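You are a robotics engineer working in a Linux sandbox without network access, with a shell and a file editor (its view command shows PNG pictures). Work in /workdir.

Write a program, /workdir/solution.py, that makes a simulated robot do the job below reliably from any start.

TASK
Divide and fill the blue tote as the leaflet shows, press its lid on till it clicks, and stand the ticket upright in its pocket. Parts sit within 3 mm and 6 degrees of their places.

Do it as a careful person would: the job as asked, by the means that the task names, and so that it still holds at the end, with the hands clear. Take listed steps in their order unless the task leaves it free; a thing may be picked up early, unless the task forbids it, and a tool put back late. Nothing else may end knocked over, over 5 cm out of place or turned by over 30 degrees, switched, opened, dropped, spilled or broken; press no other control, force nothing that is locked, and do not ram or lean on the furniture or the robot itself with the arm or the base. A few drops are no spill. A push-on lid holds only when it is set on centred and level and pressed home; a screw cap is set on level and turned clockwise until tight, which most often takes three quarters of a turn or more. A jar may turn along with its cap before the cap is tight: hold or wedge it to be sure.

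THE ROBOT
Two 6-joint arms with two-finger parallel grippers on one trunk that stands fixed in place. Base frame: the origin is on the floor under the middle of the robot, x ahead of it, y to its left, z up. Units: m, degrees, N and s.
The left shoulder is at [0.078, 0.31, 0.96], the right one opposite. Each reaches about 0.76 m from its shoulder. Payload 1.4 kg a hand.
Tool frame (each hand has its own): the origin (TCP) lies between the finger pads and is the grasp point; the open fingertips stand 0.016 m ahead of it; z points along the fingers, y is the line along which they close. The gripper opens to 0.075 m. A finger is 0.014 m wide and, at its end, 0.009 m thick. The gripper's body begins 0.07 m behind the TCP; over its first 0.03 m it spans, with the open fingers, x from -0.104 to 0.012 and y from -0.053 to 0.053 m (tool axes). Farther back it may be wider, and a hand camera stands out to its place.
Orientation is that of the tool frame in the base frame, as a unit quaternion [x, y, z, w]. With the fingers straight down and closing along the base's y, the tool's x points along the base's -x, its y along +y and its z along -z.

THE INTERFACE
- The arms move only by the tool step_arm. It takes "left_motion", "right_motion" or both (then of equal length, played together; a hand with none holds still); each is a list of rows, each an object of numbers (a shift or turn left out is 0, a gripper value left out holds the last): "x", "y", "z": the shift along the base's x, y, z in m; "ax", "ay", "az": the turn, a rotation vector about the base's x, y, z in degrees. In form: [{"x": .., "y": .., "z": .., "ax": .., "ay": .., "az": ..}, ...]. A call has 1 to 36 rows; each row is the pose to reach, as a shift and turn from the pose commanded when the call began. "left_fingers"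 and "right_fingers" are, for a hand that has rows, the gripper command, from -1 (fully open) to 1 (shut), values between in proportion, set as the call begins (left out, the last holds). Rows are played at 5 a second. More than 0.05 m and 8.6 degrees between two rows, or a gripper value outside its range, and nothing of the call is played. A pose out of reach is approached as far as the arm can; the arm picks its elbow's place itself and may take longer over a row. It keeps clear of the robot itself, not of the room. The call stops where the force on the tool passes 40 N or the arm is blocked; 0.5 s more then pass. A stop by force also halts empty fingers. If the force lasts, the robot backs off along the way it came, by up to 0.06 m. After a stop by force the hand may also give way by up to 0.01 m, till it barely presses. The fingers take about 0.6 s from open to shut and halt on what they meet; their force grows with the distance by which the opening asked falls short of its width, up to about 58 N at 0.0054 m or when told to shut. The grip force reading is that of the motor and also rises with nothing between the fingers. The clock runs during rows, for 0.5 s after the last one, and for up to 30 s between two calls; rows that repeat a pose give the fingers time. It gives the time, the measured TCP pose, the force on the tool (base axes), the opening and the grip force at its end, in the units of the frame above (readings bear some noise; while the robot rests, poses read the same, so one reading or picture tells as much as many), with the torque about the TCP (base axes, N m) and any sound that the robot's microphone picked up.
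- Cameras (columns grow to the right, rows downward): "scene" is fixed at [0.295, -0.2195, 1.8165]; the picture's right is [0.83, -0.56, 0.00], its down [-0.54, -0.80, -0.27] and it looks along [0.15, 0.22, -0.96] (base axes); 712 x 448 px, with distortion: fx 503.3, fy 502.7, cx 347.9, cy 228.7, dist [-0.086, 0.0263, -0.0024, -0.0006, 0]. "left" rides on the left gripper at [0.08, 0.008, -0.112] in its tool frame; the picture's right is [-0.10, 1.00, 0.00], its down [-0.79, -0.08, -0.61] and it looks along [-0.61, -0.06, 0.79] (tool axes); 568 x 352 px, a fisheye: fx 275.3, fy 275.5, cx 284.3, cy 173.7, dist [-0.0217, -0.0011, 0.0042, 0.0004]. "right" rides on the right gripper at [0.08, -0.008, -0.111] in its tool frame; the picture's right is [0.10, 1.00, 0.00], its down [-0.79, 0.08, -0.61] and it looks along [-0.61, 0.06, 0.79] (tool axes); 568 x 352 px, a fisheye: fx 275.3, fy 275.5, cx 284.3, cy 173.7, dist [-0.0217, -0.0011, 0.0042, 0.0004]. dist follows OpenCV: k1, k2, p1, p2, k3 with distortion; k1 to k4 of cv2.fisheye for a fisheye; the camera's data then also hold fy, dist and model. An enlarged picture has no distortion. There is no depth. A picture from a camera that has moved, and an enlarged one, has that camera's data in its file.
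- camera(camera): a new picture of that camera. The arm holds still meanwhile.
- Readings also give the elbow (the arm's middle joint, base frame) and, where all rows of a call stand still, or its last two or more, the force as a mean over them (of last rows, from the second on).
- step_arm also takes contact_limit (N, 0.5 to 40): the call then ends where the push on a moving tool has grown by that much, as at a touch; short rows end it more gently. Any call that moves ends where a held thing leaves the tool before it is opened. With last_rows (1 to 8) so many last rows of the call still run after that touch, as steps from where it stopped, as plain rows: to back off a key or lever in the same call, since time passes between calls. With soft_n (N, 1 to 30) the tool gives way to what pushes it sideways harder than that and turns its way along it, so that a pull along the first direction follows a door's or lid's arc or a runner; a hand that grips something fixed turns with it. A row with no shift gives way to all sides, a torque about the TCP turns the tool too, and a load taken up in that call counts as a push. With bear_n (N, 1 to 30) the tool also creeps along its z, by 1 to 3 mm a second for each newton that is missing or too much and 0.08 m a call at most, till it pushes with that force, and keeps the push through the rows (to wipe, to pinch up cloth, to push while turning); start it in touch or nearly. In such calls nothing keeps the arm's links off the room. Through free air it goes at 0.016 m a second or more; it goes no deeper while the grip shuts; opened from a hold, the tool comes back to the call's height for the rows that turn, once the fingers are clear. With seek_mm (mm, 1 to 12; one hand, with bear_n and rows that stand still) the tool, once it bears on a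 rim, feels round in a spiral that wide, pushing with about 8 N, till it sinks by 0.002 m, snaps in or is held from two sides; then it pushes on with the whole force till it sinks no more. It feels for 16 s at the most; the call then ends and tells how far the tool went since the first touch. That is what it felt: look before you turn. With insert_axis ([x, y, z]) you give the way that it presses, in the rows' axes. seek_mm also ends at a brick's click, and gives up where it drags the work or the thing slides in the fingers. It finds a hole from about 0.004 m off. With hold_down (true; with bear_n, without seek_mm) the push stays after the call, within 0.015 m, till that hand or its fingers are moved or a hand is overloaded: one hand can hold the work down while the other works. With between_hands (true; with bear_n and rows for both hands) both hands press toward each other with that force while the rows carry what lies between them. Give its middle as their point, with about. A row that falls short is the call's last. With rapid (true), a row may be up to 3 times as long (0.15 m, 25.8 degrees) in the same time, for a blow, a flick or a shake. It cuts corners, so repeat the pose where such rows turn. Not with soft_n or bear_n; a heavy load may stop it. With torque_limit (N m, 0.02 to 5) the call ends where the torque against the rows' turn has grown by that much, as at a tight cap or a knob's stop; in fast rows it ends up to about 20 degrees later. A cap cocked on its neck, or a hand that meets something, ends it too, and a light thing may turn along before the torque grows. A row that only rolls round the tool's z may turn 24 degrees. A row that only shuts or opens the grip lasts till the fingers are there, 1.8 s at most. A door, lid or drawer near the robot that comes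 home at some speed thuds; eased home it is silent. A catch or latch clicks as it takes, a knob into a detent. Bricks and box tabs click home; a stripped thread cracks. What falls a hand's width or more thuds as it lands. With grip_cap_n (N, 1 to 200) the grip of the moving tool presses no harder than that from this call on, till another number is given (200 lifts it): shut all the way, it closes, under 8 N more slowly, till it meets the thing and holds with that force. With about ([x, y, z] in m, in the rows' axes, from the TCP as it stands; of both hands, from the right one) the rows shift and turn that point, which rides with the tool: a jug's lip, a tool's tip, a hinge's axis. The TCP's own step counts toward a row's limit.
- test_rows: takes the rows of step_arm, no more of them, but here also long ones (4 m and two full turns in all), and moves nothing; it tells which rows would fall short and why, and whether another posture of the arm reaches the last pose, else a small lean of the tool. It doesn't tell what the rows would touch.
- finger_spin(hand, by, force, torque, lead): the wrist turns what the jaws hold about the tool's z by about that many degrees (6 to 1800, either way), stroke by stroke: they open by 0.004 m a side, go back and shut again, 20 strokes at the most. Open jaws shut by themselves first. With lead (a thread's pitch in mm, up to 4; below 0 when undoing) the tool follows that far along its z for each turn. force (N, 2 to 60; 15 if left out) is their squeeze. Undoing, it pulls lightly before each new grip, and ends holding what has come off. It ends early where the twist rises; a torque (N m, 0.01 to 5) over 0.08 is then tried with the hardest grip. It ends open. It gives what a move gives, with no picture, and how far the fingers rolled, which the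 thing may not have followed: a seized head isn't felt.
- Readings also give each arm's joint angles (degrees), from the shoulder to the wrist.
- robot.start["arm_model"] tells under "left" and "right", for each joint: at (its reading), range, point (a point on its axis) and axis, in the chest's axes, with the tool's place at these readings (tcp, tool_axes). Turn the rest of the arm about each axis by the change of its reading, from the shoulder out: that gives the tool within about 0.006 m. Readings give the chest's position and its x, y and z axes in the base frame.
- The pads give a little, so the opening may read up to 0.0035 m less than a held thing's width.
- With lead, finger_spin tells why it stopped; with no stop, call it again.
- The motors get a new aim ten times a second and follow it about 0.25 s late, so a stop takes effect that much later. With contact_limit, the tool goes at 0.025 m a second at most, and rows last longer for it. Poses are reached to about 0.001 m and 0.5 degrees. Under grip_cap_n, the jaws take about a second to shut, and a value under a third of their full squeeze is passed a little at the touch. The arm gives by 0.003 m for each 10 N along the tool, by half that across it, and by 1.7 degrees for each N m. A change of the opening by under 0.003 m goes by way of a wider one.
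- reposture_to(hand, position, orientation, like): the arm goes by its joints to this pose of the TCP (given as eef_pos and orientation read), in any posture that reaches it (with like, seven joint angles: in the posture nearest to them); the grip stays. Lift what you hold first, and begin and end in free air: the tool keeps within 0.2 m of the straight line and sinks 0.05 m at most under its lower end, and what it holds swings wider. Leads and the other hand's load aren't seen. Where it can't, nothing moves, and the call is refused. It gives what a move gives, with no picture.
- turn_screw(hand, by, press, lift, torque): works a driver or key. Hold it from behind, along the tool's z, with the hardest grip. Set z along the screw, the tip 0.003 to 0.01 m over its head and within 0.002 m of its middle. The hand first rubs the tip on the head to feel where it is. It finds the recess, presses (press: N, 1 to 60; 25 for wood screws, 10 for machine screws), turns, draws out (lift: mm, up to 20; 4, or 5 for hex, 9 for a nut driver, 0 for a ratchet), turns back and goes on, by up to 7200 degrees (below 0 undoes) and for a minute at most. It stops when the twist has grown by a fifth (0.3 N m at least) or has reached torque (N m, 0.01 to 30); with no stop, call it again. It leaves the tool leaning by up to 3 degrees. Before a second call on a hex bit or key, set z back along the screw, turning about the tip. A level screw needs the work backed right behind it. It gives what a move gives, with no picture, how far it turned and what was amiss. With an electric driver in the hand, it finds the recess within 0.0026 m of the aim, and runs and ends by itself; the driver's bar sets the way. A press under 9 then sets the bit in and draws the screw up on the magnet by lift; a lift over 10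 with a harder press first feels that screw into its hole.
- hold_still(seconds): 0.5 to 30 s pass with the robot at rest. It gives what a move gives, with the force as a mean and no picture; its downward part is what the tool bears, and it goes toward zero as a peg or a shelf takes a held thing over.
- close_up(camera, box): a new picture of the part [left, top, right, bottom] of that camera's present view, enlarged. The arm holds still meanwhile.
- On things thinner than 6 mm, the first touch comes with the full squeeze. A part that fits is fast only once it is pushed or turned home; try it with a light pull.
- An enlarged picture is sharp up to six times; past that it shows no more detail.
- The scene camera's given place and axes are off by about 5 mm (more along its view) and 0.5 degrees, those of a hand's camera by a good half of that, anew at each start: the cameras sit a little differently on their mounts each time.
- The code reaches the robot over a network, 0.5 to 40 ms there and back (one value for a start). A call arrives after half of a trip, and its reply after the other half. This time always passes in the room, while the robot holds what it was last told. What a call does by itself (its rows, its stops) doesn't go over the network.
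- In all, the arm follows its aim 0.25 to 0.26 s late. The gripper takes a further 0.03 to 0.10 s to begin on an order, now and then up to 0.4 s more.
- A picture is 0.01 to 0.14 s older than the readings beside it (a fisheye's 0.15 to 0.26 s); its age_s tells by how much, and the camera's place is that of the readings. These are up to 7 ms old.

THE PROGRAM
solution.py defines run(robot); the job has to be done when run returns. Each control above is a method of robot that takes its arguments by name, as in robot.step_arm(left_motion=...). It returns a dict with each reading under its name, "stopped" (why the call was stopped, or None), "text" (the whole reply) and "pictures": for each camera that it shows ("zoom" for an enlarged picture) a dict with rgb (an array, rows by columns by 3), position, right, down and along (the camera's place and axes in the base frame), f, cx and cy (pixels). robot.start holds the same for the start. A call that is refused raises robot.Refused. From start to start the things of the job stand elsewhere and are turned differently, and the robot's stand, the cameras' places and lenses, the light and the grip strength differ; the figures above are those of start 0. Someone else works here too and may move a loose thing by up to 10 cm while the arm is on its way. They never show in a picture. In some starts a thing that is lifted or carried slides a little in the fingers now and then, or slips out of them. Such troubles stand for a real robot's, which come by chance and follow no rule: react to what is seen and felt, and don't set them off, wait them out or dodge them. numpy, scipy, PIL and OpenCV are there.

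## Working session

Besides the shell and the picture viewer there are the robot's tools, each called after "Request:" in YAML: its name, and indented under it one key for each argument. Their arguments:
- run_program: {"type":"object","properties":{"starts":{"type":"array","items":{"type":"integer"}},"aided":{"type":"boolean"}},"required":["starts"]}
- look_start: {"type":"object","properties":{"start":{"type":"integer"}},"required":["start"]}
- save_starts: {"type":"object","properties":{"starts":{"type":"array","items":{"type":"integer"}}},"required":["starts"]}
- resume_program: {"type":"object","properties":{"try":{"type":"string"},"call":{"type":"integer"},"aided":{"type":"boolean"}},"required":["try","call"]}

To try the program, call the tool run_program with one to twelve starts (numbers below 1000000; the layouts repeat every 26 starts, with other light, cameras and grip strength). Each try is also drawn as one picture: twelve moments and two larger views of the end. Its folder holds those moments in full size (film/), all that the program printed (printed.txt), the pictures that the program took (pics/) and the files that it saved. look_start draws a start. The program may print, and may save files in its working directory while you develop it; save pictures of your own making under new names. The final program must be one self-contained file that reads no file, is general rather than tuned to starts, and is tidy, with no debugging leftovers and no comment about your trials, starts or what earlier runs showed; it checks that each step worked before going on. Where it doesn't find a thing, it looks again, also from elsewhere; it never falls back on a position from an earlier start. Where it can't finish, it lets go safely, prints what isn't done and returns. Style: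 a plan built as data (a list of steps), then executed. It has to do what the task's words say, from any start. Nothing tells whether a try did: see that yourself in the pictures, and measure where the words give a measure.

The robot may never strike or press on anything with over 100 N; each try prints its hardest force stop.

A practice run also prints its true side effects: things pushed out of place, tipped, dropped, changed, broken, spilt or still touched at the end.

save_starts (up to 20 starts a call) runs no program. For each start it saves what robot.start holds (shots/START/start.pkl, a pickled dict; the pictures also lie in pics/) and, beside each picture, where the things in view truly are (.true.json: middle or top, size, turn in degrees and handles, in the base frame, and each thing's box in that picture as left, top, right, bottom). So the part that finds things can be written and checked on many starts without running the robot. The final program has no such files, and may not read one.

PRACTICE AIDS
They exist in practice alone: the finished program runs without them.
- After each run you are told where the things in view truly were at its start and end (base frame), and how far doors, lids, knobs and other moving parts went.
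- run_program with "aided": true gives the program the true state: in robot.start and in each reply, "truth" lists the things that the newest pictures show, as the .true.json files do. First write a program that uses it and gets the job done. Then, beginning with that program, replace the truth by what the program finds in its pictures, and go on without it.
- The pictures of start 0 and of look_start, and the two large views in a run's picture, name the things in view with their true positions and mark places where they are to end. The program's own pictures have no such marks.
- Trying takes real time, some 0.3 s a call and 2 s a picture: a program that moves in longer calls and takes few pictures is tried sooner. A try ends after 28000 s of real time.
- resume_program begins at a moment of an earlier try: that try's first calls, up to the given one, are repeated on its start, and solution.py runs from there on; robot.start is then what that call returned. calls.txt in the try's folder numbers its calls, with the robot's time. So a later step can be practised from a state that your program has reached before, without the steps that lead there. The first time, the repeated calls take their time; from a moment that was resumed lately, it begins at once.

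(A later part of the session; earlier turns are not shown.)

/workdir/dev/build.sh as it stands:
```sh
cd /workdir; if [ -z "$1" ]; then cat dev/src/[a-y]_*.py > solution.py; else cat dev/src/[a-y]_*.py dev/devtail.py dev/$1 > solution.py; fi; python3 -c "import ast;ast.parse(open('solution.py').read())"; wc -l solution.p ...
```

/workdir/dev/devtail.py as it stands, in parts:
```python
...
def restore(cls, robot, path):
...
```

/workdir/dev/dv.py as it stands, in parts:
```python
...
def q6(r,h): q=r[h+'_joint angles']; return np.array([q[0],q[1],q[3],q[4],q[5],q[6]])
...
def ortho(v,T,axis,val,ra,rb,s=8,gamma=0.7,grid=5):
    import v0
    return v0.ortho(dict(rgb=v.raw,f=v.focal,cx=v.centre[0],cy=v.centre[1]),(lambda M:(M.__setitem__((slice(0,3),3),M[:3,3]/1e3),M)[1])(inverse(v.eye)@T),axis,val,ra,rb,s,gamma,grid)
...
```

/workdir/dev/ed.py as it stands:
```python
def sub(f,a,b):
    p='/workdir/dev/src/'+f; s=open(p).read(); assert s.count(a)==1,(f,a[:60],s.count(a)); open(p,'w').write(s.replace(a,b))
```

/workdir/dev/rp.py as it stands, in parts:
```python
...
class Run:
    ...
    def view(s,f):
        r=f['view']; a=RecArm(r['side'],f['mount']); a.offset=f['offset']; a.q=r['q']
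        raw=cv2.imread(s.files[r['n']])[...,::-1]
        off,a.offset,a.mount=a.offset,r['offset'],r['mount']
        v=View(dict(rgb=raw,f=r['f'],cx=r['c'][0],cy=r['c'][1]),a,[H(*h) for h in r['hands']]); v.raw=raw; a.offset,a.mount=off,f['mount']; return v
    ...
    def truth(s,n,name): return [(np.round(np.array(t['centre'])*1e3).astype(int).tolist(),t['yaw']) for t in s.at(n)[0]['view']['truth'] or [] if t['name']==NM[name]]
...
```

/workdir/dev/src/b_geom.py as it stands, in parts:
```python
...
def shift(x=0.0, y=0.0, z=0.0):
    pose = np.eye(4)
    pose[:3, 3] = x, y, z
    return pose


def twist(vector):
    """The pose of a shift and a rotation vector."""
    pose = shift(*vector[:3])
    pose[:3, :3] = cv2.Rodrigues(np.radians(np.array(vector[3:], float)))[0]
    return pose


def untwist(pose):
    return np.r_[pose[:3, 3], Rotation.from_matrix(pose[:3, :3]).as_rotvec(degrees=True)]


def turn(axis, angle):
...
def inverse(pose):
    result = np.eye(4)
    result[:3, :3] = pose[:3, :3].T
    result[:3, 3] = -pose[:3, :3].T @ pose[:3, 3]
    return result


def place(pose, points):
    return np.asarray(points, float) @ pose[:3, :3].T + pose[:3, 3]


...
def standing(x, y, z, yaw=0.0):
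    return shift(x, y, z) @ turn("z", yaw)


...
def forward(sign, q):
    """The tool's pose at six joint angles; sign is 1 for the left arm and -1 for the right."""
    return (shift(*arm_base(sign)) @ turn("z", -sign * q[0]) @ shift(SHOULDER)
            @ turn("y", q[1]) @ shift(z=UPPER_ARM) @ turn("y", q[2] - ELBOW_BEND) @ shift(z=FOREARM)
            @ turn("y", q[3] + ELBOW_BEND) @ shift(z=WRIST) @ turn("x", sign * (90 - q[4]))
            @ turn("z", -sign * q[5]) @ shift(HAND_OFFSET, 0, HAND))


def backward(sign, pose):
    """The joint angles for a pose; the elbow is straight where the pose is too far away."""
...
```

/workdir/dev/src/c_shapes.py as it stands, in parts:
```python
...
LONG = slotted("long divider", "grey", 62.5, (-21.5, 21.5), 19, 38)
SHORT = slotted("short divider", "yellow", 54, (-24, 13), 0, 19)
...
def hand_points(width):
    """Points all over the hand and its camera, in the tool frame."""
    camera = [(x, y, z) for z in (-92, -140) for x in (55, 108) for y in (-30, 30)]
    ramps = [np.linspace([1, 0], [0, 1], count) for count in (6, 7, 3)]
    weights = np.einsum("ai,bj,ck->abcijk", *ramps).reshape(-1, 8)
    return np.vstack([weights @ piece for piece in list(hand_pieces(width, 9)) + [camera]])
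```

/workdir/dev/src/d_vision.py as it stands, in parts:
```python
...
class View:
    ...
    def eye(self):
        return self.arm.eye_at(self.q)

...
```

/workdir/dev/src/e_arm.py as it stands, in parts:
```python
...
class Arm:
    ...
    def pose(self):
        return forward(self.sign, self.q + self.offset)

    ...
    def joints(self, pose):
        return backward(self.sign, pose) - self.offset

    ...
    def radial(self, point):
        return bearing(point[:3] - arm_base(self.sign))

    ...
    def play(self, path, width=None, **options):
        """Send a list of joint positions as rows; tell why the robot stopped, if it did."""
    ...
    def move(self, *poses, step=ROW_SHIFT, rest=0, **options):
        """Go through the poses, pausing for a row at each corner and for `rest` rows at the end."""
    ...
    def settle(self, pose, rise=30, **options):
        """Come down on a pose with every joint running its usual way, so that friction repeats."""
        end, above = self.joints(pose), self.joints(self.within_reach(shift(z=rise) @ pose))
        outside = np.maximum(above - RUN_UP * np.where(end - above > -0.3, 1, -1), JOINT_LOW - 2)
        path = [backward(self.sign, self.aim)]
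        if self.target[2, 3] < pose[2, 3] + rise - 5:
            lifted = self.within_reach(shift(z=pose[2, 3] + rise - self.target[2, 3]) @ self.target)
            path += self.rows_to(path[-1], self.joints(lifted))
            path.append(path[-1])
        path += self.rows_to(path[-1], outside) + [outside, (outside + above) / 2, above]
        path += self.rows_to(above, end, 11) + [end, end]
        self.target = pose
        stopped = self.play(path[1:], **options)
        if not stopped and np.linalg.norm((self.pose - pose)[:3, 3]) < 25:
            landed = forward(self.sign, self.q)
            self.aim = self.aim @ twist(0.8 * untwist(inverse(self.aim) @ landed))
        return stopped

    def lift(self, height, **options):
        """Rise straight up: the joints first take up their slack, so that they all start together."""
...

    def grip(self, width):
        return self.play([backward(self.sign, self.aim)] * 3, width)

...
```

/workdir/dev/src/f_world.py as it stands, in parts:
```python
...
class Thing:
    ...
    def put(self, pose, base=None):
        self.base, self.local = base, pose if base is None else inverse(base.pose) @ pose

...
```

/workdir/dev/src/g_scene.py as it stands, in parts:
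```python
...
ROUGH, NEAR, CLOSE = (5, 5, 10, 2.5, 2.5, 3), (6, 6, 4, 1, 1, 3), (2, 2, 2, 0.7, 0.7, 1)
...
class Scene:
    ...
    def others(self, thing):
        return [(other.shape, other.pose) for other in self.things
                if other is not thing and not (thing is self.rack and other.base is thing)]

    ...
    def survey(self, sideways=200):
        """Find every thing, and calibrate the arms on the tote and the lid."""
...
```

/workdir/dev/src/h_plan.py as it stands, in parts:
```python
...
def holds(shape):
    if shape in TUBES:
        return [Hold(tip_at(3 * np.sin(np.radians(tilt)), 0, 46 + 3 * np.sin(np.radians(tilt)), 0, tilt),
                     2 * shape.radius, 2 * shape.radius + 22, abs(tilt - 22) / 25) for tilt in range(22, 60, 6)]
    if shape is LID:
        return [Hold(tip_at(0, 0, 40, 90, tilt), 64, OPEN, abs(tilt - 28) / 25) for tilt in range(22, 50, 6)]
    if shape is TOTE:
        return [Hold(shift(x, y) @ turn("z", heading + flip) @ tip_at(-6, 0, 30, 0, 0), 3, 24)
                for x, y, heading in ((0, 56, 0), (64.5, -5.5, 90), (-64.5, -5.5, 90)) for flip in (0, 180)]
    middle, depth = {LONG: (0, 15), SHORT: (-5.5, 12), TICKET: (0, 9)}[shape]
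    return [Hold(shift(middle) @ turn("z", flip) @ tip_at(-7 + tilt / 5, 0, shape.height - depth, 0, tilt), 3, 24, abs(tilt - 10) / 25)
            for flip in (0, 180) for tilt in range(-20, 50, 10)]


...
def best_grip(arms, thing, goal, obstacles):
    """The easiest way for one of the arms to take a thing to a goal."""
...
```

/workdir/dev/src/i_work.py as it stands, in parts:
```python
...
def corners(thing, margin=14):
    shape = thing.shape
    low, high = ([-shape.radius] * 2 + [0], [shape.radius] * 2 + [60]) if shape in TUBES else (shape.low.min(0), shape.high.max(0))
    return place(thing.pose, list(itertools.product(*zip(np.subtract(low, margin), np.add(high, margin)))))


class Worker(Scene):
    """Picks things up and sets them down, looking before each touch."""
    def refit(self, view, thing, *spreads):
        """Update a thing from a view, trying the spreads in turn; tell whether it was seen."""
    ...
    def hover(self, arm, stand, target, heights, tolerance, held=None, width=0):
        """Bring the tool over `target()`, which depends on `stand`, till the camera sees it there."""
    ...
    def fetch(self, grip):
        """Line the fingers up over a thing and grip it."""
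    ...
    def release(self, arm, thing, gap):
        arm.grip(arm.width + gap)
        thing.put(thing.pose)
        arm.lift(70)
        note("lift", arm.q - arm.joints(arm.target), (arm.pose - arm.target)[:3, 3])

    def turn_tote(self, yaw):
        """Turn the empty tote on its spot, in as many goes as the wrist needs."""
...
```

View /tmp/m.png

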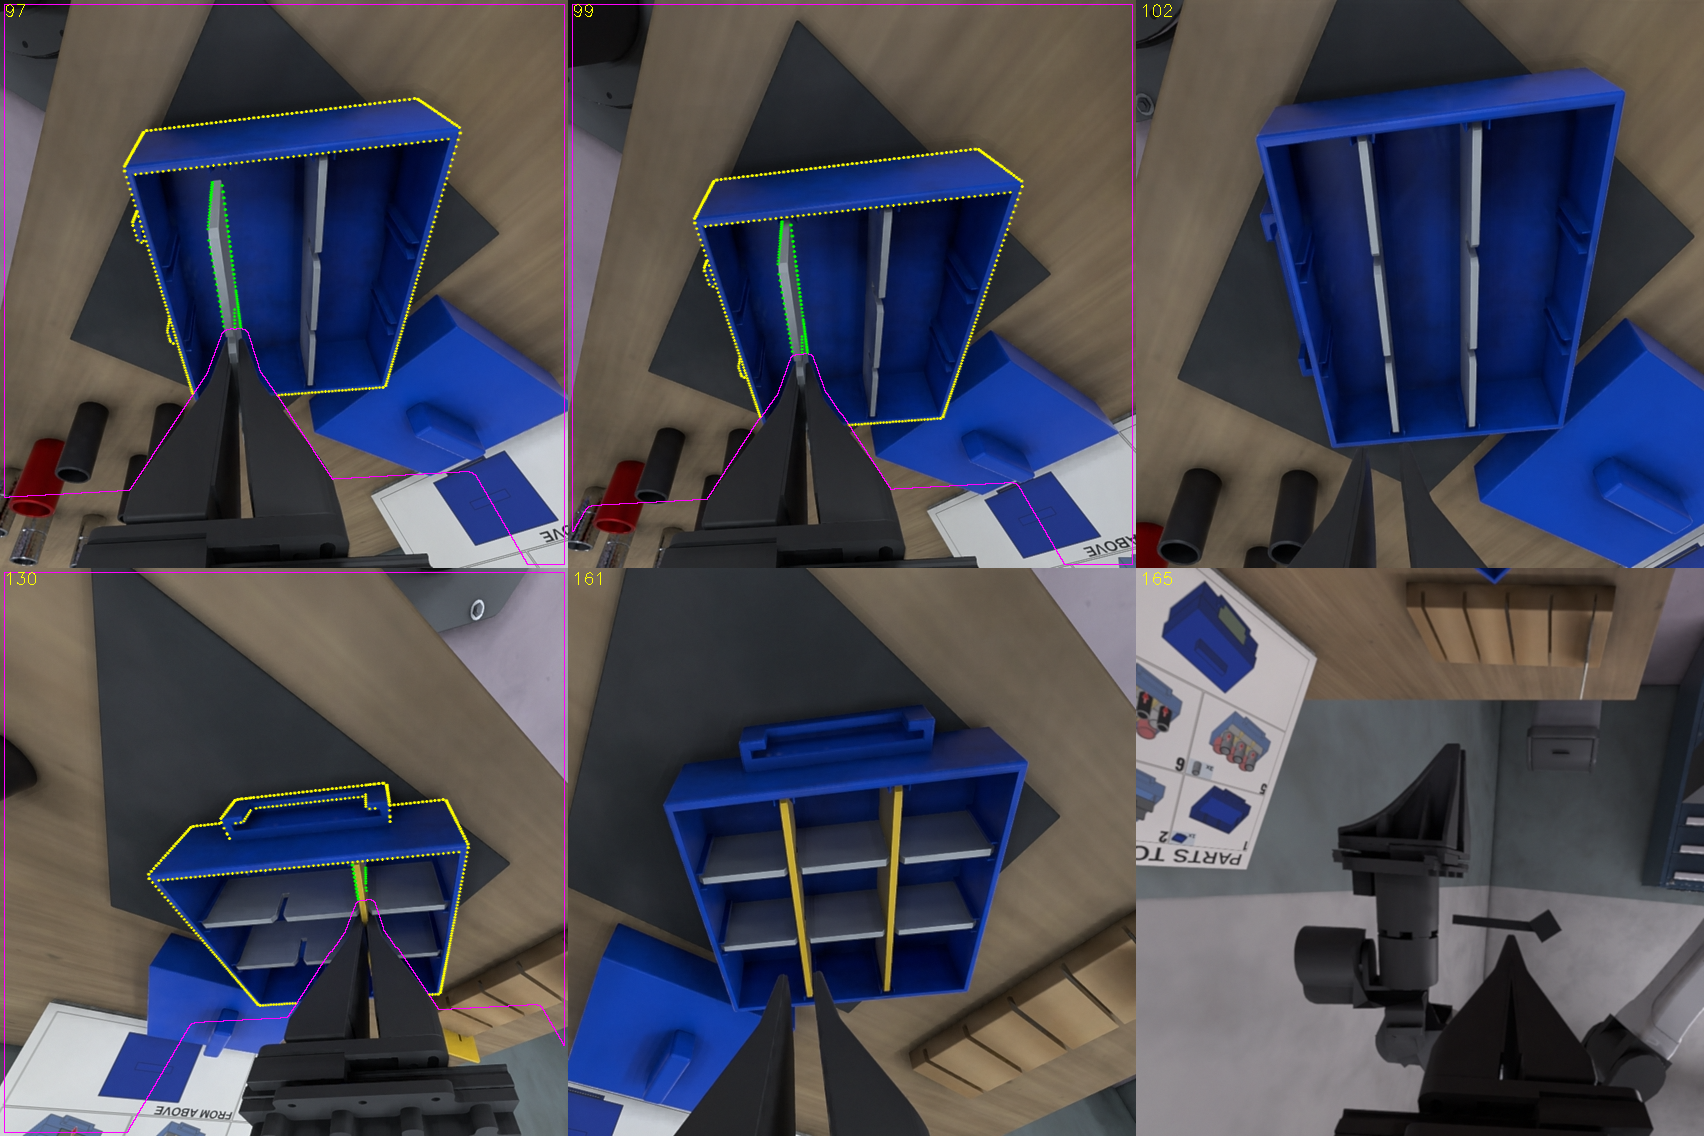

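```bash
cd /workdir/dev; cat > x9.py <<'E'
def main(robot):
    w,_=restore(Worker,robot,'/workdir/runs/015_start2/state%s.pkl'%STATE); a=w.left; t=[t for t in w.things if t.base is a][0]
    g0=min((G@turn('z',f) for G in [shift(0,13,3),shift(0,-24,3),standing(-21.5,0,3,90),standing(21.5,0,3,90)] for f in (0,180)),key=lambda G:np.abs(untwist(inverse(w.tote.pose@G)@t.pose)[[0,1,5]]).sum())
    def look(tag):
        e=untwist(inverse(w.tote.pose@g0)@t.pose); p=w.tote.pose; v=w.view(a,corners(w.tote)); w.refit(v,w.tote,NEAR)
        note(tag,'z %.1f'%e[2],untwist(inverse(w.tote.pose@g0)@t.pose),a.reply['left_ft_force'],'tote',(w.tote.pose-p)[:2,3])
    for mode,dx,dy in TESTS:
        g=g0@shift(dx,dy)
        w.hover(a,w.tote,lambda:w.tote.pose@g@inverse(t.local),[50,50],1.0,t)
        T=lambda z,x=0,y=0:w.tote.pose@shift(z=z)@g@shift(x,y)@inverse(t.local)
        a.move(T(33),step=6,rest=2); look('%s %.1f %.1f'%(mode,dx,dy))
        if mode=='seek':
            a.play([backward(1,a.aim)]*3,bear_n=8,seek_mm=5,insert_axis=[0,0,-1]); print([l[:200] for l in a.reply['text'].split('\n') if 'eft_' not in l and 'ight_' not in l and 'chest' not in l]); a.aim,a.target=forward(1,a.q),a.pose
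        if mode=='wig':
            a.play([a.joints(T(32,x,y)) for x,y in((3,0),(3,0),(-3,0),(-3,0),(5,0),(5,0),(-5,0),(-5,0),(0,0),(0,0),(0,0))])
        look('   after'); a.lift(75-untwist(inverse(w.tote.pose@g0)@t.pose)[2])
_note=note
def note(*a):
    if a[0] not in('hover',): _note(*a)
STATE='097'; TESTS=[(m,x,y) for m in('wig','seek') for x,y in((1.5,0),(-1.5,0),(2.5,1),(-2.5,-1))]
E
sh build.sh x9.py; cat > a.py <<'E'
from rp import *
R=Run('015'); import json
f=R.files[165]; j=json.load(open(f[:-3]+'json')); c=R.calls[164]; d=pickle.load(open(R.dir+'/state152.pkl','rb'))['arms']
PL=forward(1,q6(c,'left')+d[0]['offset']); E=forward(-1,q6(c,'right')+d[1]['offset'])@d[1]['mount']
class V: pass
v=V(); v.raw=cv2.imread(f)[...,::-1]; v.focal=j['f']; v.centre=(j['cx'],j['cy']); v.eye=E
im=ortho(v,PL,1,4,(-130,130),(-200,30),3,0.6,20); cv2.imwrite('/tmp/m.png',im); print(im.shape)
E
python3 a.py
```

```text
1026 solution.py
(690, 780, 3)
```

Request:
resume_program:
  try: "015_start2"
  call: 97
  aided: true

```text
start 2: the program ran to its end; ended at 360 s after 92 calls; force stops 0; side effects: pt long0 is still touched; picture: runs/016_start2/film.png
truly, at the start (base frame, m): blue tote middle [0.372, 0.063, 0.765], turned -3.0 degrees; long divider middle [0.355, 0.266, 0.765], turned -95.0 degrees; short divider middle [0.431, 0.258, 0.765], turned -95.0 degrees; long divider middle [0.393, 0.262, 0.765], turned -95.0 degrees; short divider middle [0.469, 0.255, 0.765], turned -95.0 degrees; blacked spacer tube middle [0.399, -0.188, 0.77], turned 169.0 degrees; blacked spacer tube middle [0.388, -0.099, 0.77], turned 46.0 degrees; blacked spacer tube middle [0.333, -0.132, 0.77], turned 115.0 degrees; grooved chrome ferrule middle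 [0.405, -0.358, 0.77], turned 140.0 degrees; grooved chrome ferrule middle [0.342, -0.367, 0.77], turned 125.0 degrees; grooved chrome ferrule middle [0.299, -0.285, 0.77], turned 142.0 degrees; anodised grip sleeve middle [0.457, -0.172, 0.77], turned 98.0 degrees; anodised grip sleeve middle [0.32, -0.211, 0.77], turned 78.0 degrees; anodised grip sleeve middle [0.61, -0.228, 0.77], turned 177.0 degrees; batch ticket middle [0.318, 0.269, 0.768], turned -95.0 degrees; tote lid middle [0.543, 0.039, 0.767], turned -178.0 degrees
truly, at the end (base frame, m): blue tote middle [0.363, 0.064, 0.765], turned -51.0 degrees; long divider middle [0.345, 0.052, 0.824], turned 129.0 degrees; short divider middle [0.433, 0.258, 0.765], turned -95.0 degrees; long divider middle [0.381, 0.072, 0.786], turned 129.0 degrees; short divider middle [0.471, 0.255, 0.765], turned -95.0 degrees; blacked spacer tube middle [0.399, -0.188, 0.77], turned 169.0 degrees; blacked spacer tube middle [0.388, -0.099, 0.77], turned 46.0 degrees; blacked spacer tube middle [0.333, -0.132, 0.77], turned 115.0 degrees; grooved chrome ferrule middle [0.405, -0.358, 0.77], turned 140.0 degrees; grooved chrome ferrule middle [0.342, -0.367, 0.77], turned 125.0 degrees; grooved chrome ferrule middle [0.299, -0.285, 0.77], turned 142.0 degrees; anodised grip sleeve middle [0.457, -0.172, 0.77], turned 98.0 degrees; anodised grip sleeve middle [0.32, -0.211, 0.77], turned 78.0 degrees; anodised grip sleeve middle [0.61, -0.228, 0.77], turned 177.0 degrees; batch ticket middle [0.319, 0.269, 0.768], turned -95.0 degrees; tote lid middle [0.543, 0.039, 0.767], turned -178.0 degrees
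  #109 wig 1.5 0.0 z 40.2 [ 6.9  0.9 41.   0.2 -1.2 -0.1] [0.7, 0.7, 6.0] tote [-0.2  0.7]
  #111    after z 40.2 [ 8.8  0.9 40.4  0.3 -1.8  0.2] [-3.2, 2.3, 5.0] tote [ 0. -0.]
  #118 wig -1.5 0.0 z 32.7 [-1.1  0.1 32.8 -0.  -0.   0.1] [1.3, 0.9, 1.3] tote [0.8 0.5]
  #120    after z 22.3 [-1.2 -0.1 22.4 -0.  -0.   0.3] [0.1, 0.9, -1.1] tote [-1.2  1.4]
  #131 wig 2.5 1.0 z 40.9 [ 7.9  1.6 41.1  0.2 -1.  -0.1] [-0.8, 0.5, 5.2] tote [0.3 0.2]
  #133    after z 39.9 [ 9.6  1.8 40.2  0.4 -1.9 -0.1] [-2.7, 3.2, 5.7] tote [-0.5  0.5]
  #142 wig -2.5 -1.0 z 32.8 [-0.2 -0.3 33.6  0.2 -0.5 -0. ] [-0.7, 1.6, 2.8] tote [-0.1  0.1]
  #144    after z 24.1 [-1.1  0.  23.2  0.2  0.1  0.4] [-0.8, 1.5, -0.6] tote [-1.4  1. ]
  #151 seek 1.5 0.0 z 40.5 [ 1.2 -0.6 40.6 -0.1 -0.6  0.2] [-0.1, 1.6, 5.7] tote [ 0.2 -0.1]
  #152 stopped in row 3 (left hand): it sank and bears again, or is held from two sides; the commanded pose is now the measured one []
['time: 272.4', "left joints allow a turn about the tool's z of: [110.0, -130.0]", 'the left tool went since the first touch: [-0.0002, 0.0, -0.0369]', 'stopped in row 3 (left hand): it sank and bears again, or is held from two sides; the commanded pose is now the measured one']
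  #153    after z 3.9 [-1.1  0.1  3.7  0.2  1.5 -0.2] [-0.7, -0.7, 0.2] tote [ 0.5 -1.4]
  #160 seek -1.5 0.0 z 33.8 [-0.3 -0.3 33.4  0.  -0.3  0.1] [-0.1, -0.1, 1.2] tote [ 0.2 -0. ]
['time: 301.7', "left joints allow a turn about the tool's z of: [110.0, -130.0]", 'the left tool went since the first touch: [0.0008, 0.0, -0.0005]']
  #162    after z 0.0 [ 0.2 -0.2  1.5 -0.9 -0.3  0.3] [-3.9, 5.6, 10.3] tote [-0.4  0.1]
  #173 seek 2.5 1.0 z 40.3 [ 7.2  0.8 40.6  0.2 -0.8 -0. ] [-0.3, 0.9, 4.9] tote [-0.3  0.4]
['time: 321.9', "left joints allow a turn about the tool's z of: [110.0, -130.0]", 'the left tool went since the first touch: [0.0078, -0.0087, -0.0049]']
  #175    after z 36.2 [21.9  3.2 36.2  0.6 -4.7 -0. ] [1.3, -0.8, 9.9] tote [0. 0.]
  #186 seek -2.5 -1.0 z 33.5 [-0.6 -0.5 33.8  0.1 -0.2  0.1] [0.5, 0.0, 2.6] tote [-0.3  0.2]
['time: 357.7', "left joints allow a turn about the tool's z of: [110.0, -130.0]", 'the left tool went since the first touch: [0.0004, -0.0009, -0.0007]']
  #188    after z -0.6 [ 0.5  0.1  0.9  0.9 -0.7  0.2] [2.2, 1.4, 10.7] tote [-1.  -0.2]
calls 189 time 359.9
```

```bash
cd /workdir/dev; cat > x10.py <<'E'
def main(robot):
    global RUN_UP
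    w,_=restore(Worker,robot,'/workdir/runs/015_start2/state124.pkl'); a=w.left; T=shift(z=20)@a.target; R0=RUN_UP.copy()
    rad=turn('z',-a.radial(T[:,3]))[:3,:3]
    def go(T):
        a.settle(T,35); a.aim=forward(1,a.joints(T)); return a.q-a.joints(T), rad@(a.pose-T)[:3,3]
    for name,R in(('same',R0),('jit',R0),('jit big',R0*1.8),('jit none',R0*0)):
        RUN_UP=R; rs=np.random.default_rng(1); D=[]
        for i in range(10):
            d=rs.normal(0,1.2,3)*(name!='same'); D.append(np.r_[np.concatenate(go(shift(*d)@T)),rad@d])
        D=np.array(D)[1:]; print(name,'mean',np.round(D.mean(0)[:9],2).tolist(),'\n  sd',np.round(D.std(0)[:9],2).tolist(),'\n  tang',D[:,7],'cmd',D[:,10],'\n  rad',D[:,6])
E
sh build.sh x10.py
```

```text
1017 solution.py
```

Request:
resume_program:
  try: "015_start2"
  call: 124

```text
start 2: the program ran to its end; ended at 360 s after 40 calls; force stops 0; side effects: pt short0 is still touched; picture: runs/017_start2/film.png
truly, at the start (base frame, m): blue tote middle [0.372, 0.063, 0.765], turned -3.0 degrees; long divider middle [0.355, 0.266, 0.765], turned -95.0 degrees; short divider middle [0.431, 0.258, 0.765], turned -95.0 degrees; long divider middle [0.393, 0.262, 0.765], turned -95.0 degrees; short divider middle [0.469, 0.255, 0.765], turned -95.0 degrees; blacked spacer tube middle [0.399, -0.188, 0.77], turned 169.0 degrees; blacked spacer tube middle [0.388, -0.099, 0.77], turned 46.0 degrees; blacked spacer tube middle [0.333, -0.132, 0.77], turned 115.0 degrees; grooved chrome ferrule middle [0.405, -0.358, 0.77], turned 140.0 degrees; grooved chrome ferrule middle [0.342, -0.367, 0.77], turned 125.0 degrees; grooved chrome ferrule middle [0.299, -0.285, 0.77], turned 142.0 degrees; anodised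 grip sleeve middle [0.457, -0.172, 0.77], turned 98.0 degrees; anodised grip sleeve middle [0.32, -0.211, 0.77], turned 78.0 degrees; anodised grip sleeve middle [0.61, -0.228, 0.77], turned 177.0 degrees; batch ticket middle [0.318, 0.269, 0.768], turned -95.0 degrees; tote lid middle [0.543, 0.039, 0.767], turned -178.0 degrees
truly, at the end (base frame, m): blue tote middle [0.37, 0.064, 0.765], turned -51.0 degrees; long divider middle [0.36, 0.048, 0.786], turned 129.0 degrees; short divider middle [0.363, 0.08, 0.833], turned 39.0 degrees; long divider middle [0.388, 0.073, 0.786], turned 129.0 degrees; short divider middle [0.47, 0.255, 0.765], turned -95.0 degrees; blacked spacer tube middle [0.399, -0.188, 0.77], turned 169.0 degrees; blacked spacer tube middle [0.388, -0.099, 0.77], turned 46.0 degrees; blacked spacer tube middle [0.333, -0.132, 0.77], turned 115.0 degrees; grooved chrome ferrule middle [0.405, -0.358, 0.77], turned 140.0 degrees; grooved chrome ferrule middle [0.342, -0.367, 0.77], turned 125.0 degrees; grooved chrome ferrule middle [0.299, -0.285, 0.77], turned 142.0 degrees; anodised grip sleeve middle [0.457, -0.172, 0.77], turned 98.0 degrees; anodised grip sleeve middle [0.32, -0.211, 0.77], turned 78.0 degrees; anodised grip sleeve middle [0.61, -0.228, 0.77], turned 177.0 degrees; batch ticket middle [0.318, 0.268, 0.768], turned -95.0 degrees; tote lid middle [0.543, 0.039, 0.767], turned -178.0 degrees
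same mean [-0.03, 0.04, -0.12, 0.04, -0.04, -0.12, 0.36, 0.13, 0.24] 
  sd [0.06, 0.21, 0.36, 0.28, 0.13, 0.12, 0.78, 0.5, 0.5] 
  tang [ 0.5  0.5  0.2  0.8 -0.2 -1.1  0.1  0.2  0.2] cmd [0. 0. 0. 0. 0. 0. 0. 0. 0.] 
  rad [ 1.1  1.4 -0.4  1.4 -0.5  0.8 -0.6  0.3 -0.2]
jit mean [0.02, 0.06, -0.06, -0.09, -0.03, -0.11, 0.55, -0.17, -0.13] 
  sd [0.09, 0.16, 0.14, 0.15, 0.13, 0.1, 0.43, 0.45, 0.58] 
  tang [-0.  -0.3 -0.7  0.2  0.4 -0.3  0.1 -1.   0.2] cmd [-0.1  0.1  0.2 -0.7  0.5 -0.8  1.  -3.8 -0.1] 
  rad [ 0.8 -0.1  1.  -0.   1.   0.4  1.   0.6  0.3]
jit big mean [0.03, 0.07, 0.06, -0.19, -0.05, -0.13, 0.22, -0.31, -0.69] 
  sd [0.12, 0.19, 0.26, 0.2, 0.14, 0.14, 0.53, 0.61, 0.48] 
  tang [-1.   0.6  0.6 -0.1 -0.  -0.9 -0.6 -0.5 -0.9] cmd [-0.1  0.1  0.2 -0.7  0.5 -0.8  1.  -3.8 -0.1] 
  rad [-0.   0.3 -0.3  0.1 -0.1  0.4 -0.5  0.7  1.4]
jit none mean [0.04, 0.12, -0.05, -0.07, 0.05, 0.1, 0.44, -0.13, -0.53] 
  sd [0.09, 0.11, 0.17, 0.13, 0.01, 0.14, 0.56, 0.59, 0.72] 
  tang [-0.8 -1.   0.2  0.5 -0.  -0.  -0.6  0.9 -0.2] cmd [-0.1  0.1  0.2 -0.7  0.5 -0.8  1.  -3.8 -0.1] 
  rad [-0.6  0.8 -0.1  1.2  0.4  1.1  0.6 -0.2  0.7]
calls 164 time 360.0
```

View /tmp/m.png

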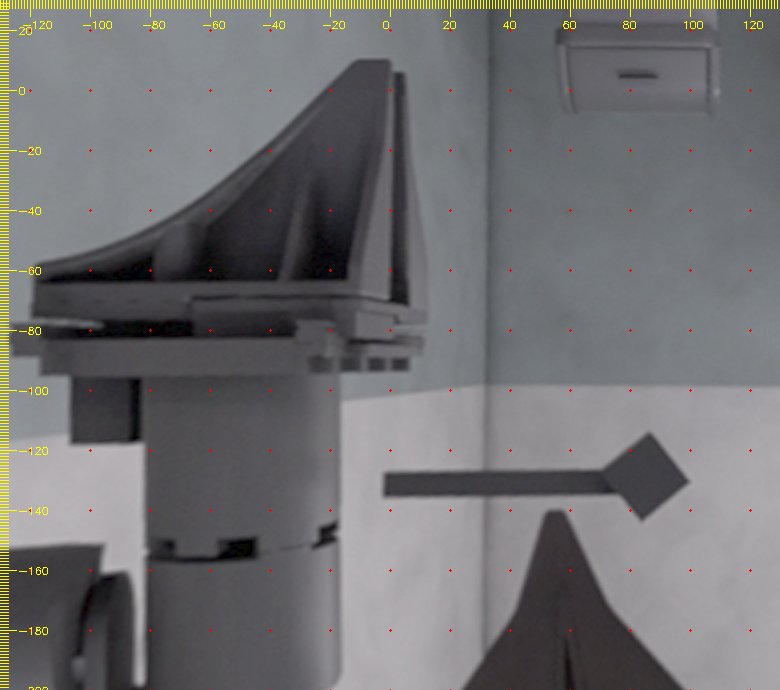

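```bash
cd /workdir/dev; cat > a.py <<'E'
from rp import *
R=Run('015')
for n in (69,75,83,97,99,112,124,126,130,158): print(n,R.truth(n,'long divider'),R.truth(n,'short divider'))
E
python3 a.py; cd ../runs/017_start2; ls film; python3 -c "
import cv2; a=cv2.imread('film.png'); print(a.shape); cv2.imwrite('/tmp/n.png',cv2.resize(a[a.shape[0]*3//5:],None,fx=0.7,fy=0.7,interpolation=cv2.INTER_AREA))"
```

```text
69 [([356, 265, 765], -95.0), ([386, 73, 766], 130.0)] [([431, 258, 765], -95.0), ([469, 255, 765], -95.0)]
75 [([356, 265, 765], -95.0), ([386, 73, 766], 130.0)] [([431, 258, 765], -95.0), ([469, 255, 765], -95.0)]
83 [([357, 52, 826], 130.0), ([386, 73, 766], 130.0)] [([430, 259, 765], -95.0), ([468, 255, 765], -95.0)]
97 [([357, 49, 815], 129.0), ([386, 73, 766], 130.0)] [([430, 259, 765], -95.0), ([468, 255, 765], -95.0)]
99 [([358, 48, 804], 129.0), ([386, 73, 767], 130.0)] [([430, 259, 765], -95.0), ([468, 255, 765], -95.0)]
112 [([357, 50, 766], 129.0), ([386, 73, 766], 130.0)] [([360, 78, 827], 40.0), ([468, 255, 765], -95.0)]
124 [([357, 50, 766], 129.0), ([386, 73, 766], 130.0)] [([363, 81, 815], 39.0), ([468, 255, 765], -95.0)]
126 [([357, 50, 766], 129.0), ([386, 73, 766], 130.0)] [([363, 82, 794], 39.0), ([468, 255, 765], -95.0)]
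130 [([357, 50, 766], 129.0), ([386, 73, 766], 129.0)] [([363, 81, 766], 39.0), ([468, 255, 765], -95.0)]
158 [([357, 49, 766], 129.0), ([386, 73, 766], 129.0)] [([363, 81, 766], 39.0), ([389, 48, 767], 39.0)]
00_191s.png
01_203s.png
02_217s.png
03_230s.png
04_242s.png
05_257s.png
06_288s.png
07_304s.png
08_322s.png
09_342s.png
10_360s.png
11_360s.png
(1000, 1280, 3)
```

View /tmp/n.png

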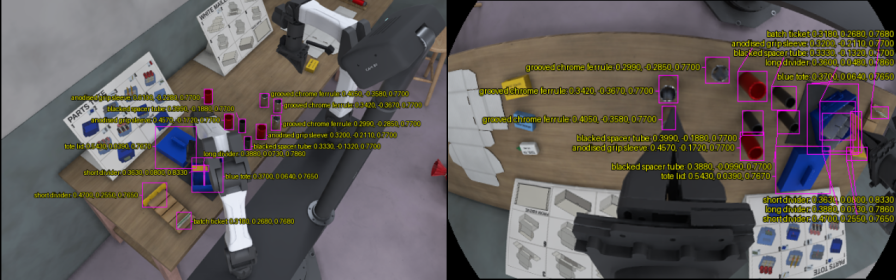

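```bash
cd /workdir/dev; python3 - <<'E'
from ed import sub
sub('c_shapes.py','camera = [(x, y, z) for z in (-92, -140) for x in (55, 108) for y in (-30, 30)]','camera = [(x, y, z) for x, z in ((93, -104), (109, -124), (73, -121), (90, -140)) for y in (-26, 26)]')
sub('e_arm.py','''        if not stopped and np.linalg.norm((self.pose - pose)[:3, 3]) < 25:
            landed = forward(self.sign, self.q)
            self.aim = self.aim @ twist(0.8 * untwist(inverse(self.aim) @ landed))
        return stopped
''','''        if not stopped and np.linalg.norm((self.pose - pose)[:3, 3]) < 25:
            miss = untwist(inverse(self.aim) @ forward(self.sign, self.q))
            trust = np.clip(abs(miss) / [3, 3, 3, 1.2, 1.2, 1.2], 0.3, 0.8)
            self.aim = self.aim @ twist(trust * miss)
        return stopped
''')
sub('e_arm.py','''    def grip(self, width):
''','''    def pressing(self, pose, depth):
        """The joint positions that make the springy arm push straight down at a pose."""
        q = self.joints(pose)
        lever = np.array([forward(self.sign, q + step)[2, 3] - forward(self.sign, q)[2, 3] for step in np.eye(6)])
        return q - depth * lever / (lever @ lever)

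    def grip(self, width):
''')
sub('h_plan.py','for tilt in range(22, 50, 6)]','for tilt in range(22, 56, 6)]')
E
cat >> src/i_work.py <<'E'

    def height_over(self, thing, goal):
        return place(inverse(self.tote.pose @ goal), thing.position)[2]

    def lower(self, arm, thing, goal, path):
        """Lower a held thing along (x, y, z) steps from its goal; tell whether it got to the last one."""
        poses = [self.tote.pose @ goal @ shift(*step) @ inverse(thing.local) for step in path]
        arm.play([arm.joints(pose) for pose in poses + poses[-1:] * 2])
        arm.target = poses[-1]
        note("lower", path[-1][2], untwist(inverse(self.tote.pose @ goal) @ thing.pose), arm.reply[arm.side + "_ft_force"])
        return self.height_over(thing, goal) < max(path[-1][2], 0) + 3.5

    def enter(self, arm, thing, goal, error=(0, 0)):
        """Bring a held divider over its slots and start it in them.

        It comes down a little to one end, and slides along the rim till that end drops in too.
        """
        outward = (inverse(self.tote.pose @ goal) @ turn("z", arm.radial(thing.position)))[:2, :2]
        along = np.array([np.sign(outward[0] @ [1, -1]), 0])
        inward = np.array([0, -outward[1, 0]])
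        start = goal @ shift(*error - 1.2 * along)
        self.hover(arm, self.tote, lambda: self.tote.pose @ start @ inverse(thing.local), (62, 49), 1.0, thing)
        note("hovering", untwist(inverse(self.tote.pose @ goal) @ thing.pose))
        steps = (-1.2, 0, 44), (-1.2, 0.5, 39.5), (0.3, 1, 38), (1.8, 1, 37), (1.8, 0.5, 34), (0.6, 0, 31)
        return self.lower(arm, thing, goal, [(*error + slide * along + back * inward, z) for slide, back, z in steps])
E
cat > x11.py <<'E'
def main(robot):
    w=Worker(robot); w.survey(); w.turn_tote(w.left.radial(w.tote.position)-15)
    for k,(sh,g) in enumerate([(LONG,shift(0,y,3)) for y in(13,-24)]+[(SHORT,standing(x,0,3,90)) for x in(-21.5,21.5)]):
        G=min((best_grip([w.left],t,w.tote.pose@g,w.others(t)) for t in w.things if t.shape is sh and t.base is not w.tote),key=lambda G:G.cost)
        a,t=G.arm,G.thing; w.fetch(G); a.lift(80); g=g@G.end
        for e in ([(1,1),(-1,-1),(2,0),(-2,0),(1,-1),(-1,1)] if k in(0,2) else [])+[(0,0)]*3:
            ok=w.enter(a,t,g,np.array(e)); print(k,e,ok,*OUT[-2:])
            if ok and e==(0,0): break
            a.lift(45)
        print(w.lower(a,t,g,[(0,0,z) for z in(24,18,12,6,0,-2)]),OUT[-1])
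        w.release(a,t,8); t.put(w.tote.pose@g,w.tote); w.view(a,corners(w.tote))
OUT=[]; _note=note
def note(*a):
    if a[0] in('hovering','lower'): OUT.append(' '.join(map(str,a[1:3])))
E
sh build.sh x11.py
```

```text
1052 solution.py
```

Request:
run_program:
  starts: [3,7]
  aided: true

```text
start 3: the program ran to its end; ended at 453 s after 234 calls; force stops 0; side effects: none; picture: runs/018_start3/film.png
truly, at the start (base frame, m): blue tote middle [0.38, 0.044, 0.765], turned -92.0 degrees; long divider middle [0.393, 0.262, 0.765], turned -73.0 degrees; short divider middle [0.466, 0.284, 0.765], turned -73.0 degrees; long divider middle [0.429, 0.273, 0.765], turned -73.0 degrees; short divider middle [0.502, 0.295, 0.765], turned -73.0 degrees; blacked spacer tube middle [0.268, 0.073, 0.77], turned -153.0 degrees; blacked spacer tube middle [0.315, -0.099, 0.77], turned 11.0 degrees; blacked spacer tube middle [0.366, -0.234, 0.77], turned 95.0 degrees; grooved chrome ferrule middle [0.333, -0.337, 0.77], turned 104.0 degrees; grooved chrome ferrule middle [0.316, -0.196, 0.77], turned -109.0 degrees; grooved chrome ferrule middle [0.521, 0.148, 0.77], turned -131.0 degrees; anodised grip sleeve middle [0.558, -0.295, 0.77], turned 42.0 degrees; anodised grip sleeve middle [0.558, -0.088, 0.77], turned 24.0 degrees; anodised grip sleeve middle [0.429, -0.189, 0.77], turned 79.0 degrees; batch ticket middle [0.356, 0.251, 0.768], turned -73.0 degrees; tote lid middle [0.551, 0.032, 0.767], turned -88.0 degrees
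truly, at the end (base frame, m): blue tote middle [0.379, 0.044, 0.765], turned -50.0 degrees; long divider middle [0.365, 0.032, 0.766], turned -50.0 degrees; short divider middle [0.369, 0.064, 0.766], turned 40.0 degrees; long divider middle [0.393, 0.056, 0.766], turned -50.0 degrees; short divider middle [0.397, 0.031, 0.766], turned 40.0 degrees; blacked spacer tube middle [0.268, 0.073, 0.77], turned -153.0 degrees; blacked spacer tube middle [0.315, -0.099, 0.77], turned 11.0 degrees; blacked spacer tube middle [0.366, -0.234, 0.77], turned 95.0 degrees; grooved chrome ferrule middle [0.333, -0.337, 0.77], turned 104.0 degrees; grooved chrome ferrule middle [0.316, -0.196, 0.77], turned -109.0 degrees; grooved chrome ferrule middle [0.521, 0.148, 0.77], turned -131.0 degrees; anodised grip sleeve middle [0.558, -0.295, 0.77], turned 42.0 degrees; anodised grip sleeve middle [0.558, -0.088, 0.77], turned 24.0 degrees; anodised grip sleeve middle [0.429, -0.189, 0.77], turned 79.0 degrees; batch ticket middle [0.352, 0.25, 0.768], turned -73.0 degrees; tote lid middle [0.551, 0.032, 0.767], turned -88.0 degrees
0 (1, 1) True [-0.7  1.4 48.  -0.1  0.1 -0.1] 31 [-0.4  1.9 27.6 -0.3  0.6  0.1]
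0 (-1, -1) True [-2.  -1.7 47.9 -0.1 -0.2 -0.2] 31 [-0.9 -0.2 30.   0.2  0.   0.3]
0 (2, 0) False [ 0.6 -0.7 50.6 -0.1  0.  -0.1] 31 [ 1.  -0.1 40.6 -0.   0.2 -0.1]
0 (-2, 0) True [-3.6  0.4 47.8  0.   0.1 -0.2] 31 [ 0.5  0.2 31.2 -0.1 -0.1 -0. ]
0 (1, -1) True [-0.7 -1.9 49.8  0.1 -0.2 -0. ] 31 [ 0.3 -0.9 28.6  0.4  0.2  0. ]
0 (-1, 1) False [-2.3  1.  47.2 -0.2 -0.4 -0. ] 31 [-2.5  0.4 43.  -0.1  0.4 -0.1]
0 (0, 0) True [-1.  -1.  48.6 -0.1  0.   0.2] 31 [-0.3 -0.4 31.   0.2  0.   0.2]
False -2 [ 0.3 -0.2  6.9  0.2  0.   0.2]
1 (0, 0) True [-1.  -0.4 47.7 -0.3 -0.2  0.1] 31 [-0.1 -0.1 30.5 -0.3 -0.1  0.1]
True -2 [ 0.5 -0.2  1.7 -0.2 -0.2  0.1]
2 (1, 1) True [-0.4  1.1 48.9 -0.2  0.6  0.1] 31 [ 2.1  0.8 30.3 -0.4  0.2  0.3]
2 (-1, -1) True [-1.  -1.4 49.1 -0.   0.2 -0.2] 31 [-1.2 -0.4 29.9  0.2  0.1  0. ]
2 (2, 0) False [ 3.   0.4 47.2  0.2  0.2  0.1] 31 [ 3.2 -1.4 40.9 -0.1 -0.8 -0.1]
2 (-2, 0) True [-1.5  0.7 48.6  0.1 -0.1  0. ] 31 [-1.  -1.  32.3 -0.1 -0.5  0.2]
2 (1, -1) True [ 1.2 -0.6 48.9  0.2  0.   0.1] 31 [-0.2 -0.7 31.6  0.1  0.   0.1]
2 (-1, 1) True [-0.4  0.7 48.7 -0.  -0.   0.1] 31 [-1.3 -1.  31.8 -0.2 -0.1  0.1]
2 (0, 0) True [ 1.1 -1.  48.8  0.1  0.  -0. ] 31 [-0.5 -0.2 30.8  0.1  0.3 -0. ]
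True -2 [ 0.1 -0.4  2.1  0.1  0.2  0.1]
3 (0, 0) True [-2.3  0.6 49.6 -0.2  0.   0.1] 31 [-1.  -0.9 31.7 -0.  -0.1  0.1]
False -2 [-1.4 -1.5  4.9 -0.  -0.1 -0. ]
calls 234 time 452.7

start 7: the program ran to its end; ended at 441 s after 234 calls; force stops 0; side effects: none; picture: runs/018_start7/film.png
truly, at the start (base frame, m): blue tote middle [0.307, 0.045, 0.765], turned -60.0 degrees; long divider middle [0.345, 0.284, 0.765], turned -86.0 degrees; short divider middle [0.421, 0.289, 0.765], turned -86.0 degrees; long divider middle [0.383, 0.286, 0.765], turned -86.0 degrees; short divider middle [0.459, 0.292, 0.765], turned -86.0 degrees; blacked spacer tube middle [0.391, -0.267, 0.77], turned 19.0 degrees; blacked spacer tube middle [0.507, -0.068, 0.77], turned 140.0 degrees; blacked spacer tube middle [0.563, -0.317, 0.77], turned -46.0 degrees; grooved chrome ferrule middle [0.271, -0.134, 0.77], turned -123.0 degrees; grooved chrome ferrule middle [0.227, -0.282, 0.77], turned 7.0 degrees; grooved chrome ferrule middle [0.383, -0.206, 0.77], turned 88.0 degrees; anodised grip sleeve middle [0.257, -0.216, 0.77], turned -142.0 degrees; anodised grip sleeve middle [0.501, -0.191, 0.77], turned 13.0 degrees; anodised grip sleeve middle [0.544, -0.253, 0.77], turned 89.0 degrees; batch ticket middle [0.307, 0.281, 0.768], turned -86.0 degrees; tote lid middle [0.507, 0.108, 0.767], turned -98.0 degrees
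truly, at the end (base frame, m): blue tote middle [0.307, 0.044, 0.765], turned -60.0 degrees; long divider middle [0.291, 0.035, 0.766], turned -60.0 degrees; short divider middle [0.301, 0.065, 0.766], turned 30.0 degrees; long divider middle [0.323, 0.053, 0.766], turned -60.0 degrees; short divider middle [0.322, 0.028, 0.766], turned 30.0 degrees; blacked spacer tube middle [0.391, -0.267, 0.77], turned 19.0 degrees; blacked spacer tube middle [0.507, -0.068, 0.77], turned 140.0 degrees; blacked spacer tube middle [0.563, -0.317, 0.77], turned -46.0 degrees; grooved chrome ferrule middle [0.271, -0.134, 0.77], turned -123.0 degrees; grooved chrome ferrule middle [0.227, -0.282, 0.77], turned 7.0 degrees; grooved chrome ferrule middle [0.383, -0.206, 0.77], turned 88.0 degrees; anodised grip sleeve middle [0.257, -0.216, 0.77], turned -142.0 degrees; anodised grip sleeve middle [0.501, -0.191, 0.77], turned 13.0 degrees; anodised grip sleeve middle [0.544, -0.253, 0.77], turned 89.0 degrees; batch ticket middle [0.304, 0.281, 0.768], turned -86.0 degrees; tote lid middle [0.507, 0.108, 0.767], turned -98.0 degrees
0 (1, 1) True [-0.1  0.3 49.7 -0.4 -0.   0. ] 31 [ 1.1  0.4 34.3 -0.4  0.1  0. ]
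0 (-1, -1) True [-1.2 -1.3 49.9 -0.2  0.   0. ] 31 [ 0.9 -0.6 33.1  0.2 -0.1  0.1]
0 (2, 0) False [-0.   0.  47.7  0.1  0.  -0.1] 31 [ 1.4  0.  38.3  0.2 -0.1 -0. ]
0 (-2, 0) False [-2.5  0.1 49.2  0.2 -0.2  0.1] 31 [-5.2 -0.6 39.2 -0.1  0.7  0.1]
0 (1, -1) False [-0.1 -0.6 49.2  0.  -0.   0.2] 31 [ 0.6 -0.9 37.4  0.   0.2 -0. ]
0 (-1, 1) True [-1.7  0.6 49.1 -0.1  0.2  0.1] 31 [ 0.4  1.  30.6  0.1 -0.2  0. ]
0 (0, 0) True [-1.4 -0.1 49.8  0.  -0.1 -0. ] 31 [ 0.6 -0.1 31.4 -0.   0.  -0. ]
True -2 [ 0.7 -0.3  0.4  0.1 -0.2 -0.1]
1 (0, 0) True [-1.8 -1.  49.2 -0.4  0.  -0. ] 31 [ 0.8  0.  31.6  0.2  0.4  0.2]
True -2 [0.4 0.8 1.1 0.2 0.4 0.3]
2 (1, 1) False [-1.2  1.3 49.5 -0.1  0.2  0.1] 31 [-0.2  2.2 38.5 -0.2  0.1  0.2]
2 (-1, -1) True [-0.9 -1.2 47.6 -0.1  0.1 -0.2] 31 [-1.7  0.3 30.8  0.3 -0.   0.1]
2 (2, 0) True [ 2.6  0.1 49.1 -0.   0.1  0.1] 31 [ 0.4 -0.4 30.8  0.1  0.2 -0. ]
2 (-2, 0) True [-0.7 -0.4 49.4 -0.   0.1 -0. ] 31 [-1.  -0.3 30.9  0.1 -0.3  0.1]
2 (1, -1) True [ 2.6 -1.  50.1  0.2  0.1  0.2] 31 [-0.6 -0.3 30.3  0.4  0.2 -0. ]
2 (-1, 1) True [-0.3  0.6 49.1 -0.2 -0.   0.1] 31 [-1.   0.3 31.6 -0.4 -0.2 -0. ]
2 (0, 0) True [ 0.9 -0.4 50.  -0.   0.4 -0.1] 31 [-0.2  0.4 30.6  0.1 -0.2  0.2]
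True -2 [-0.  -0.6  0.9  0.2 -0.3  0.2]
3 (0, 0) False [-1.  -1.  49.2 -0.2 -0.1  0.1] 31 [ 0.3 -1.8 35.7 -0.4 -0.2  0.2]
3 (0, 0) True [ 0.3 -0.8 49.6 -0.2 -0.   0.1] 31 [ 0.7 -0.5 31.7 -0.1 -0.1  0.1]
True -2 [ 0.5 -0.5 -0.7 -0.2 -0.2  0.1]
calls 234 time 441.1
```

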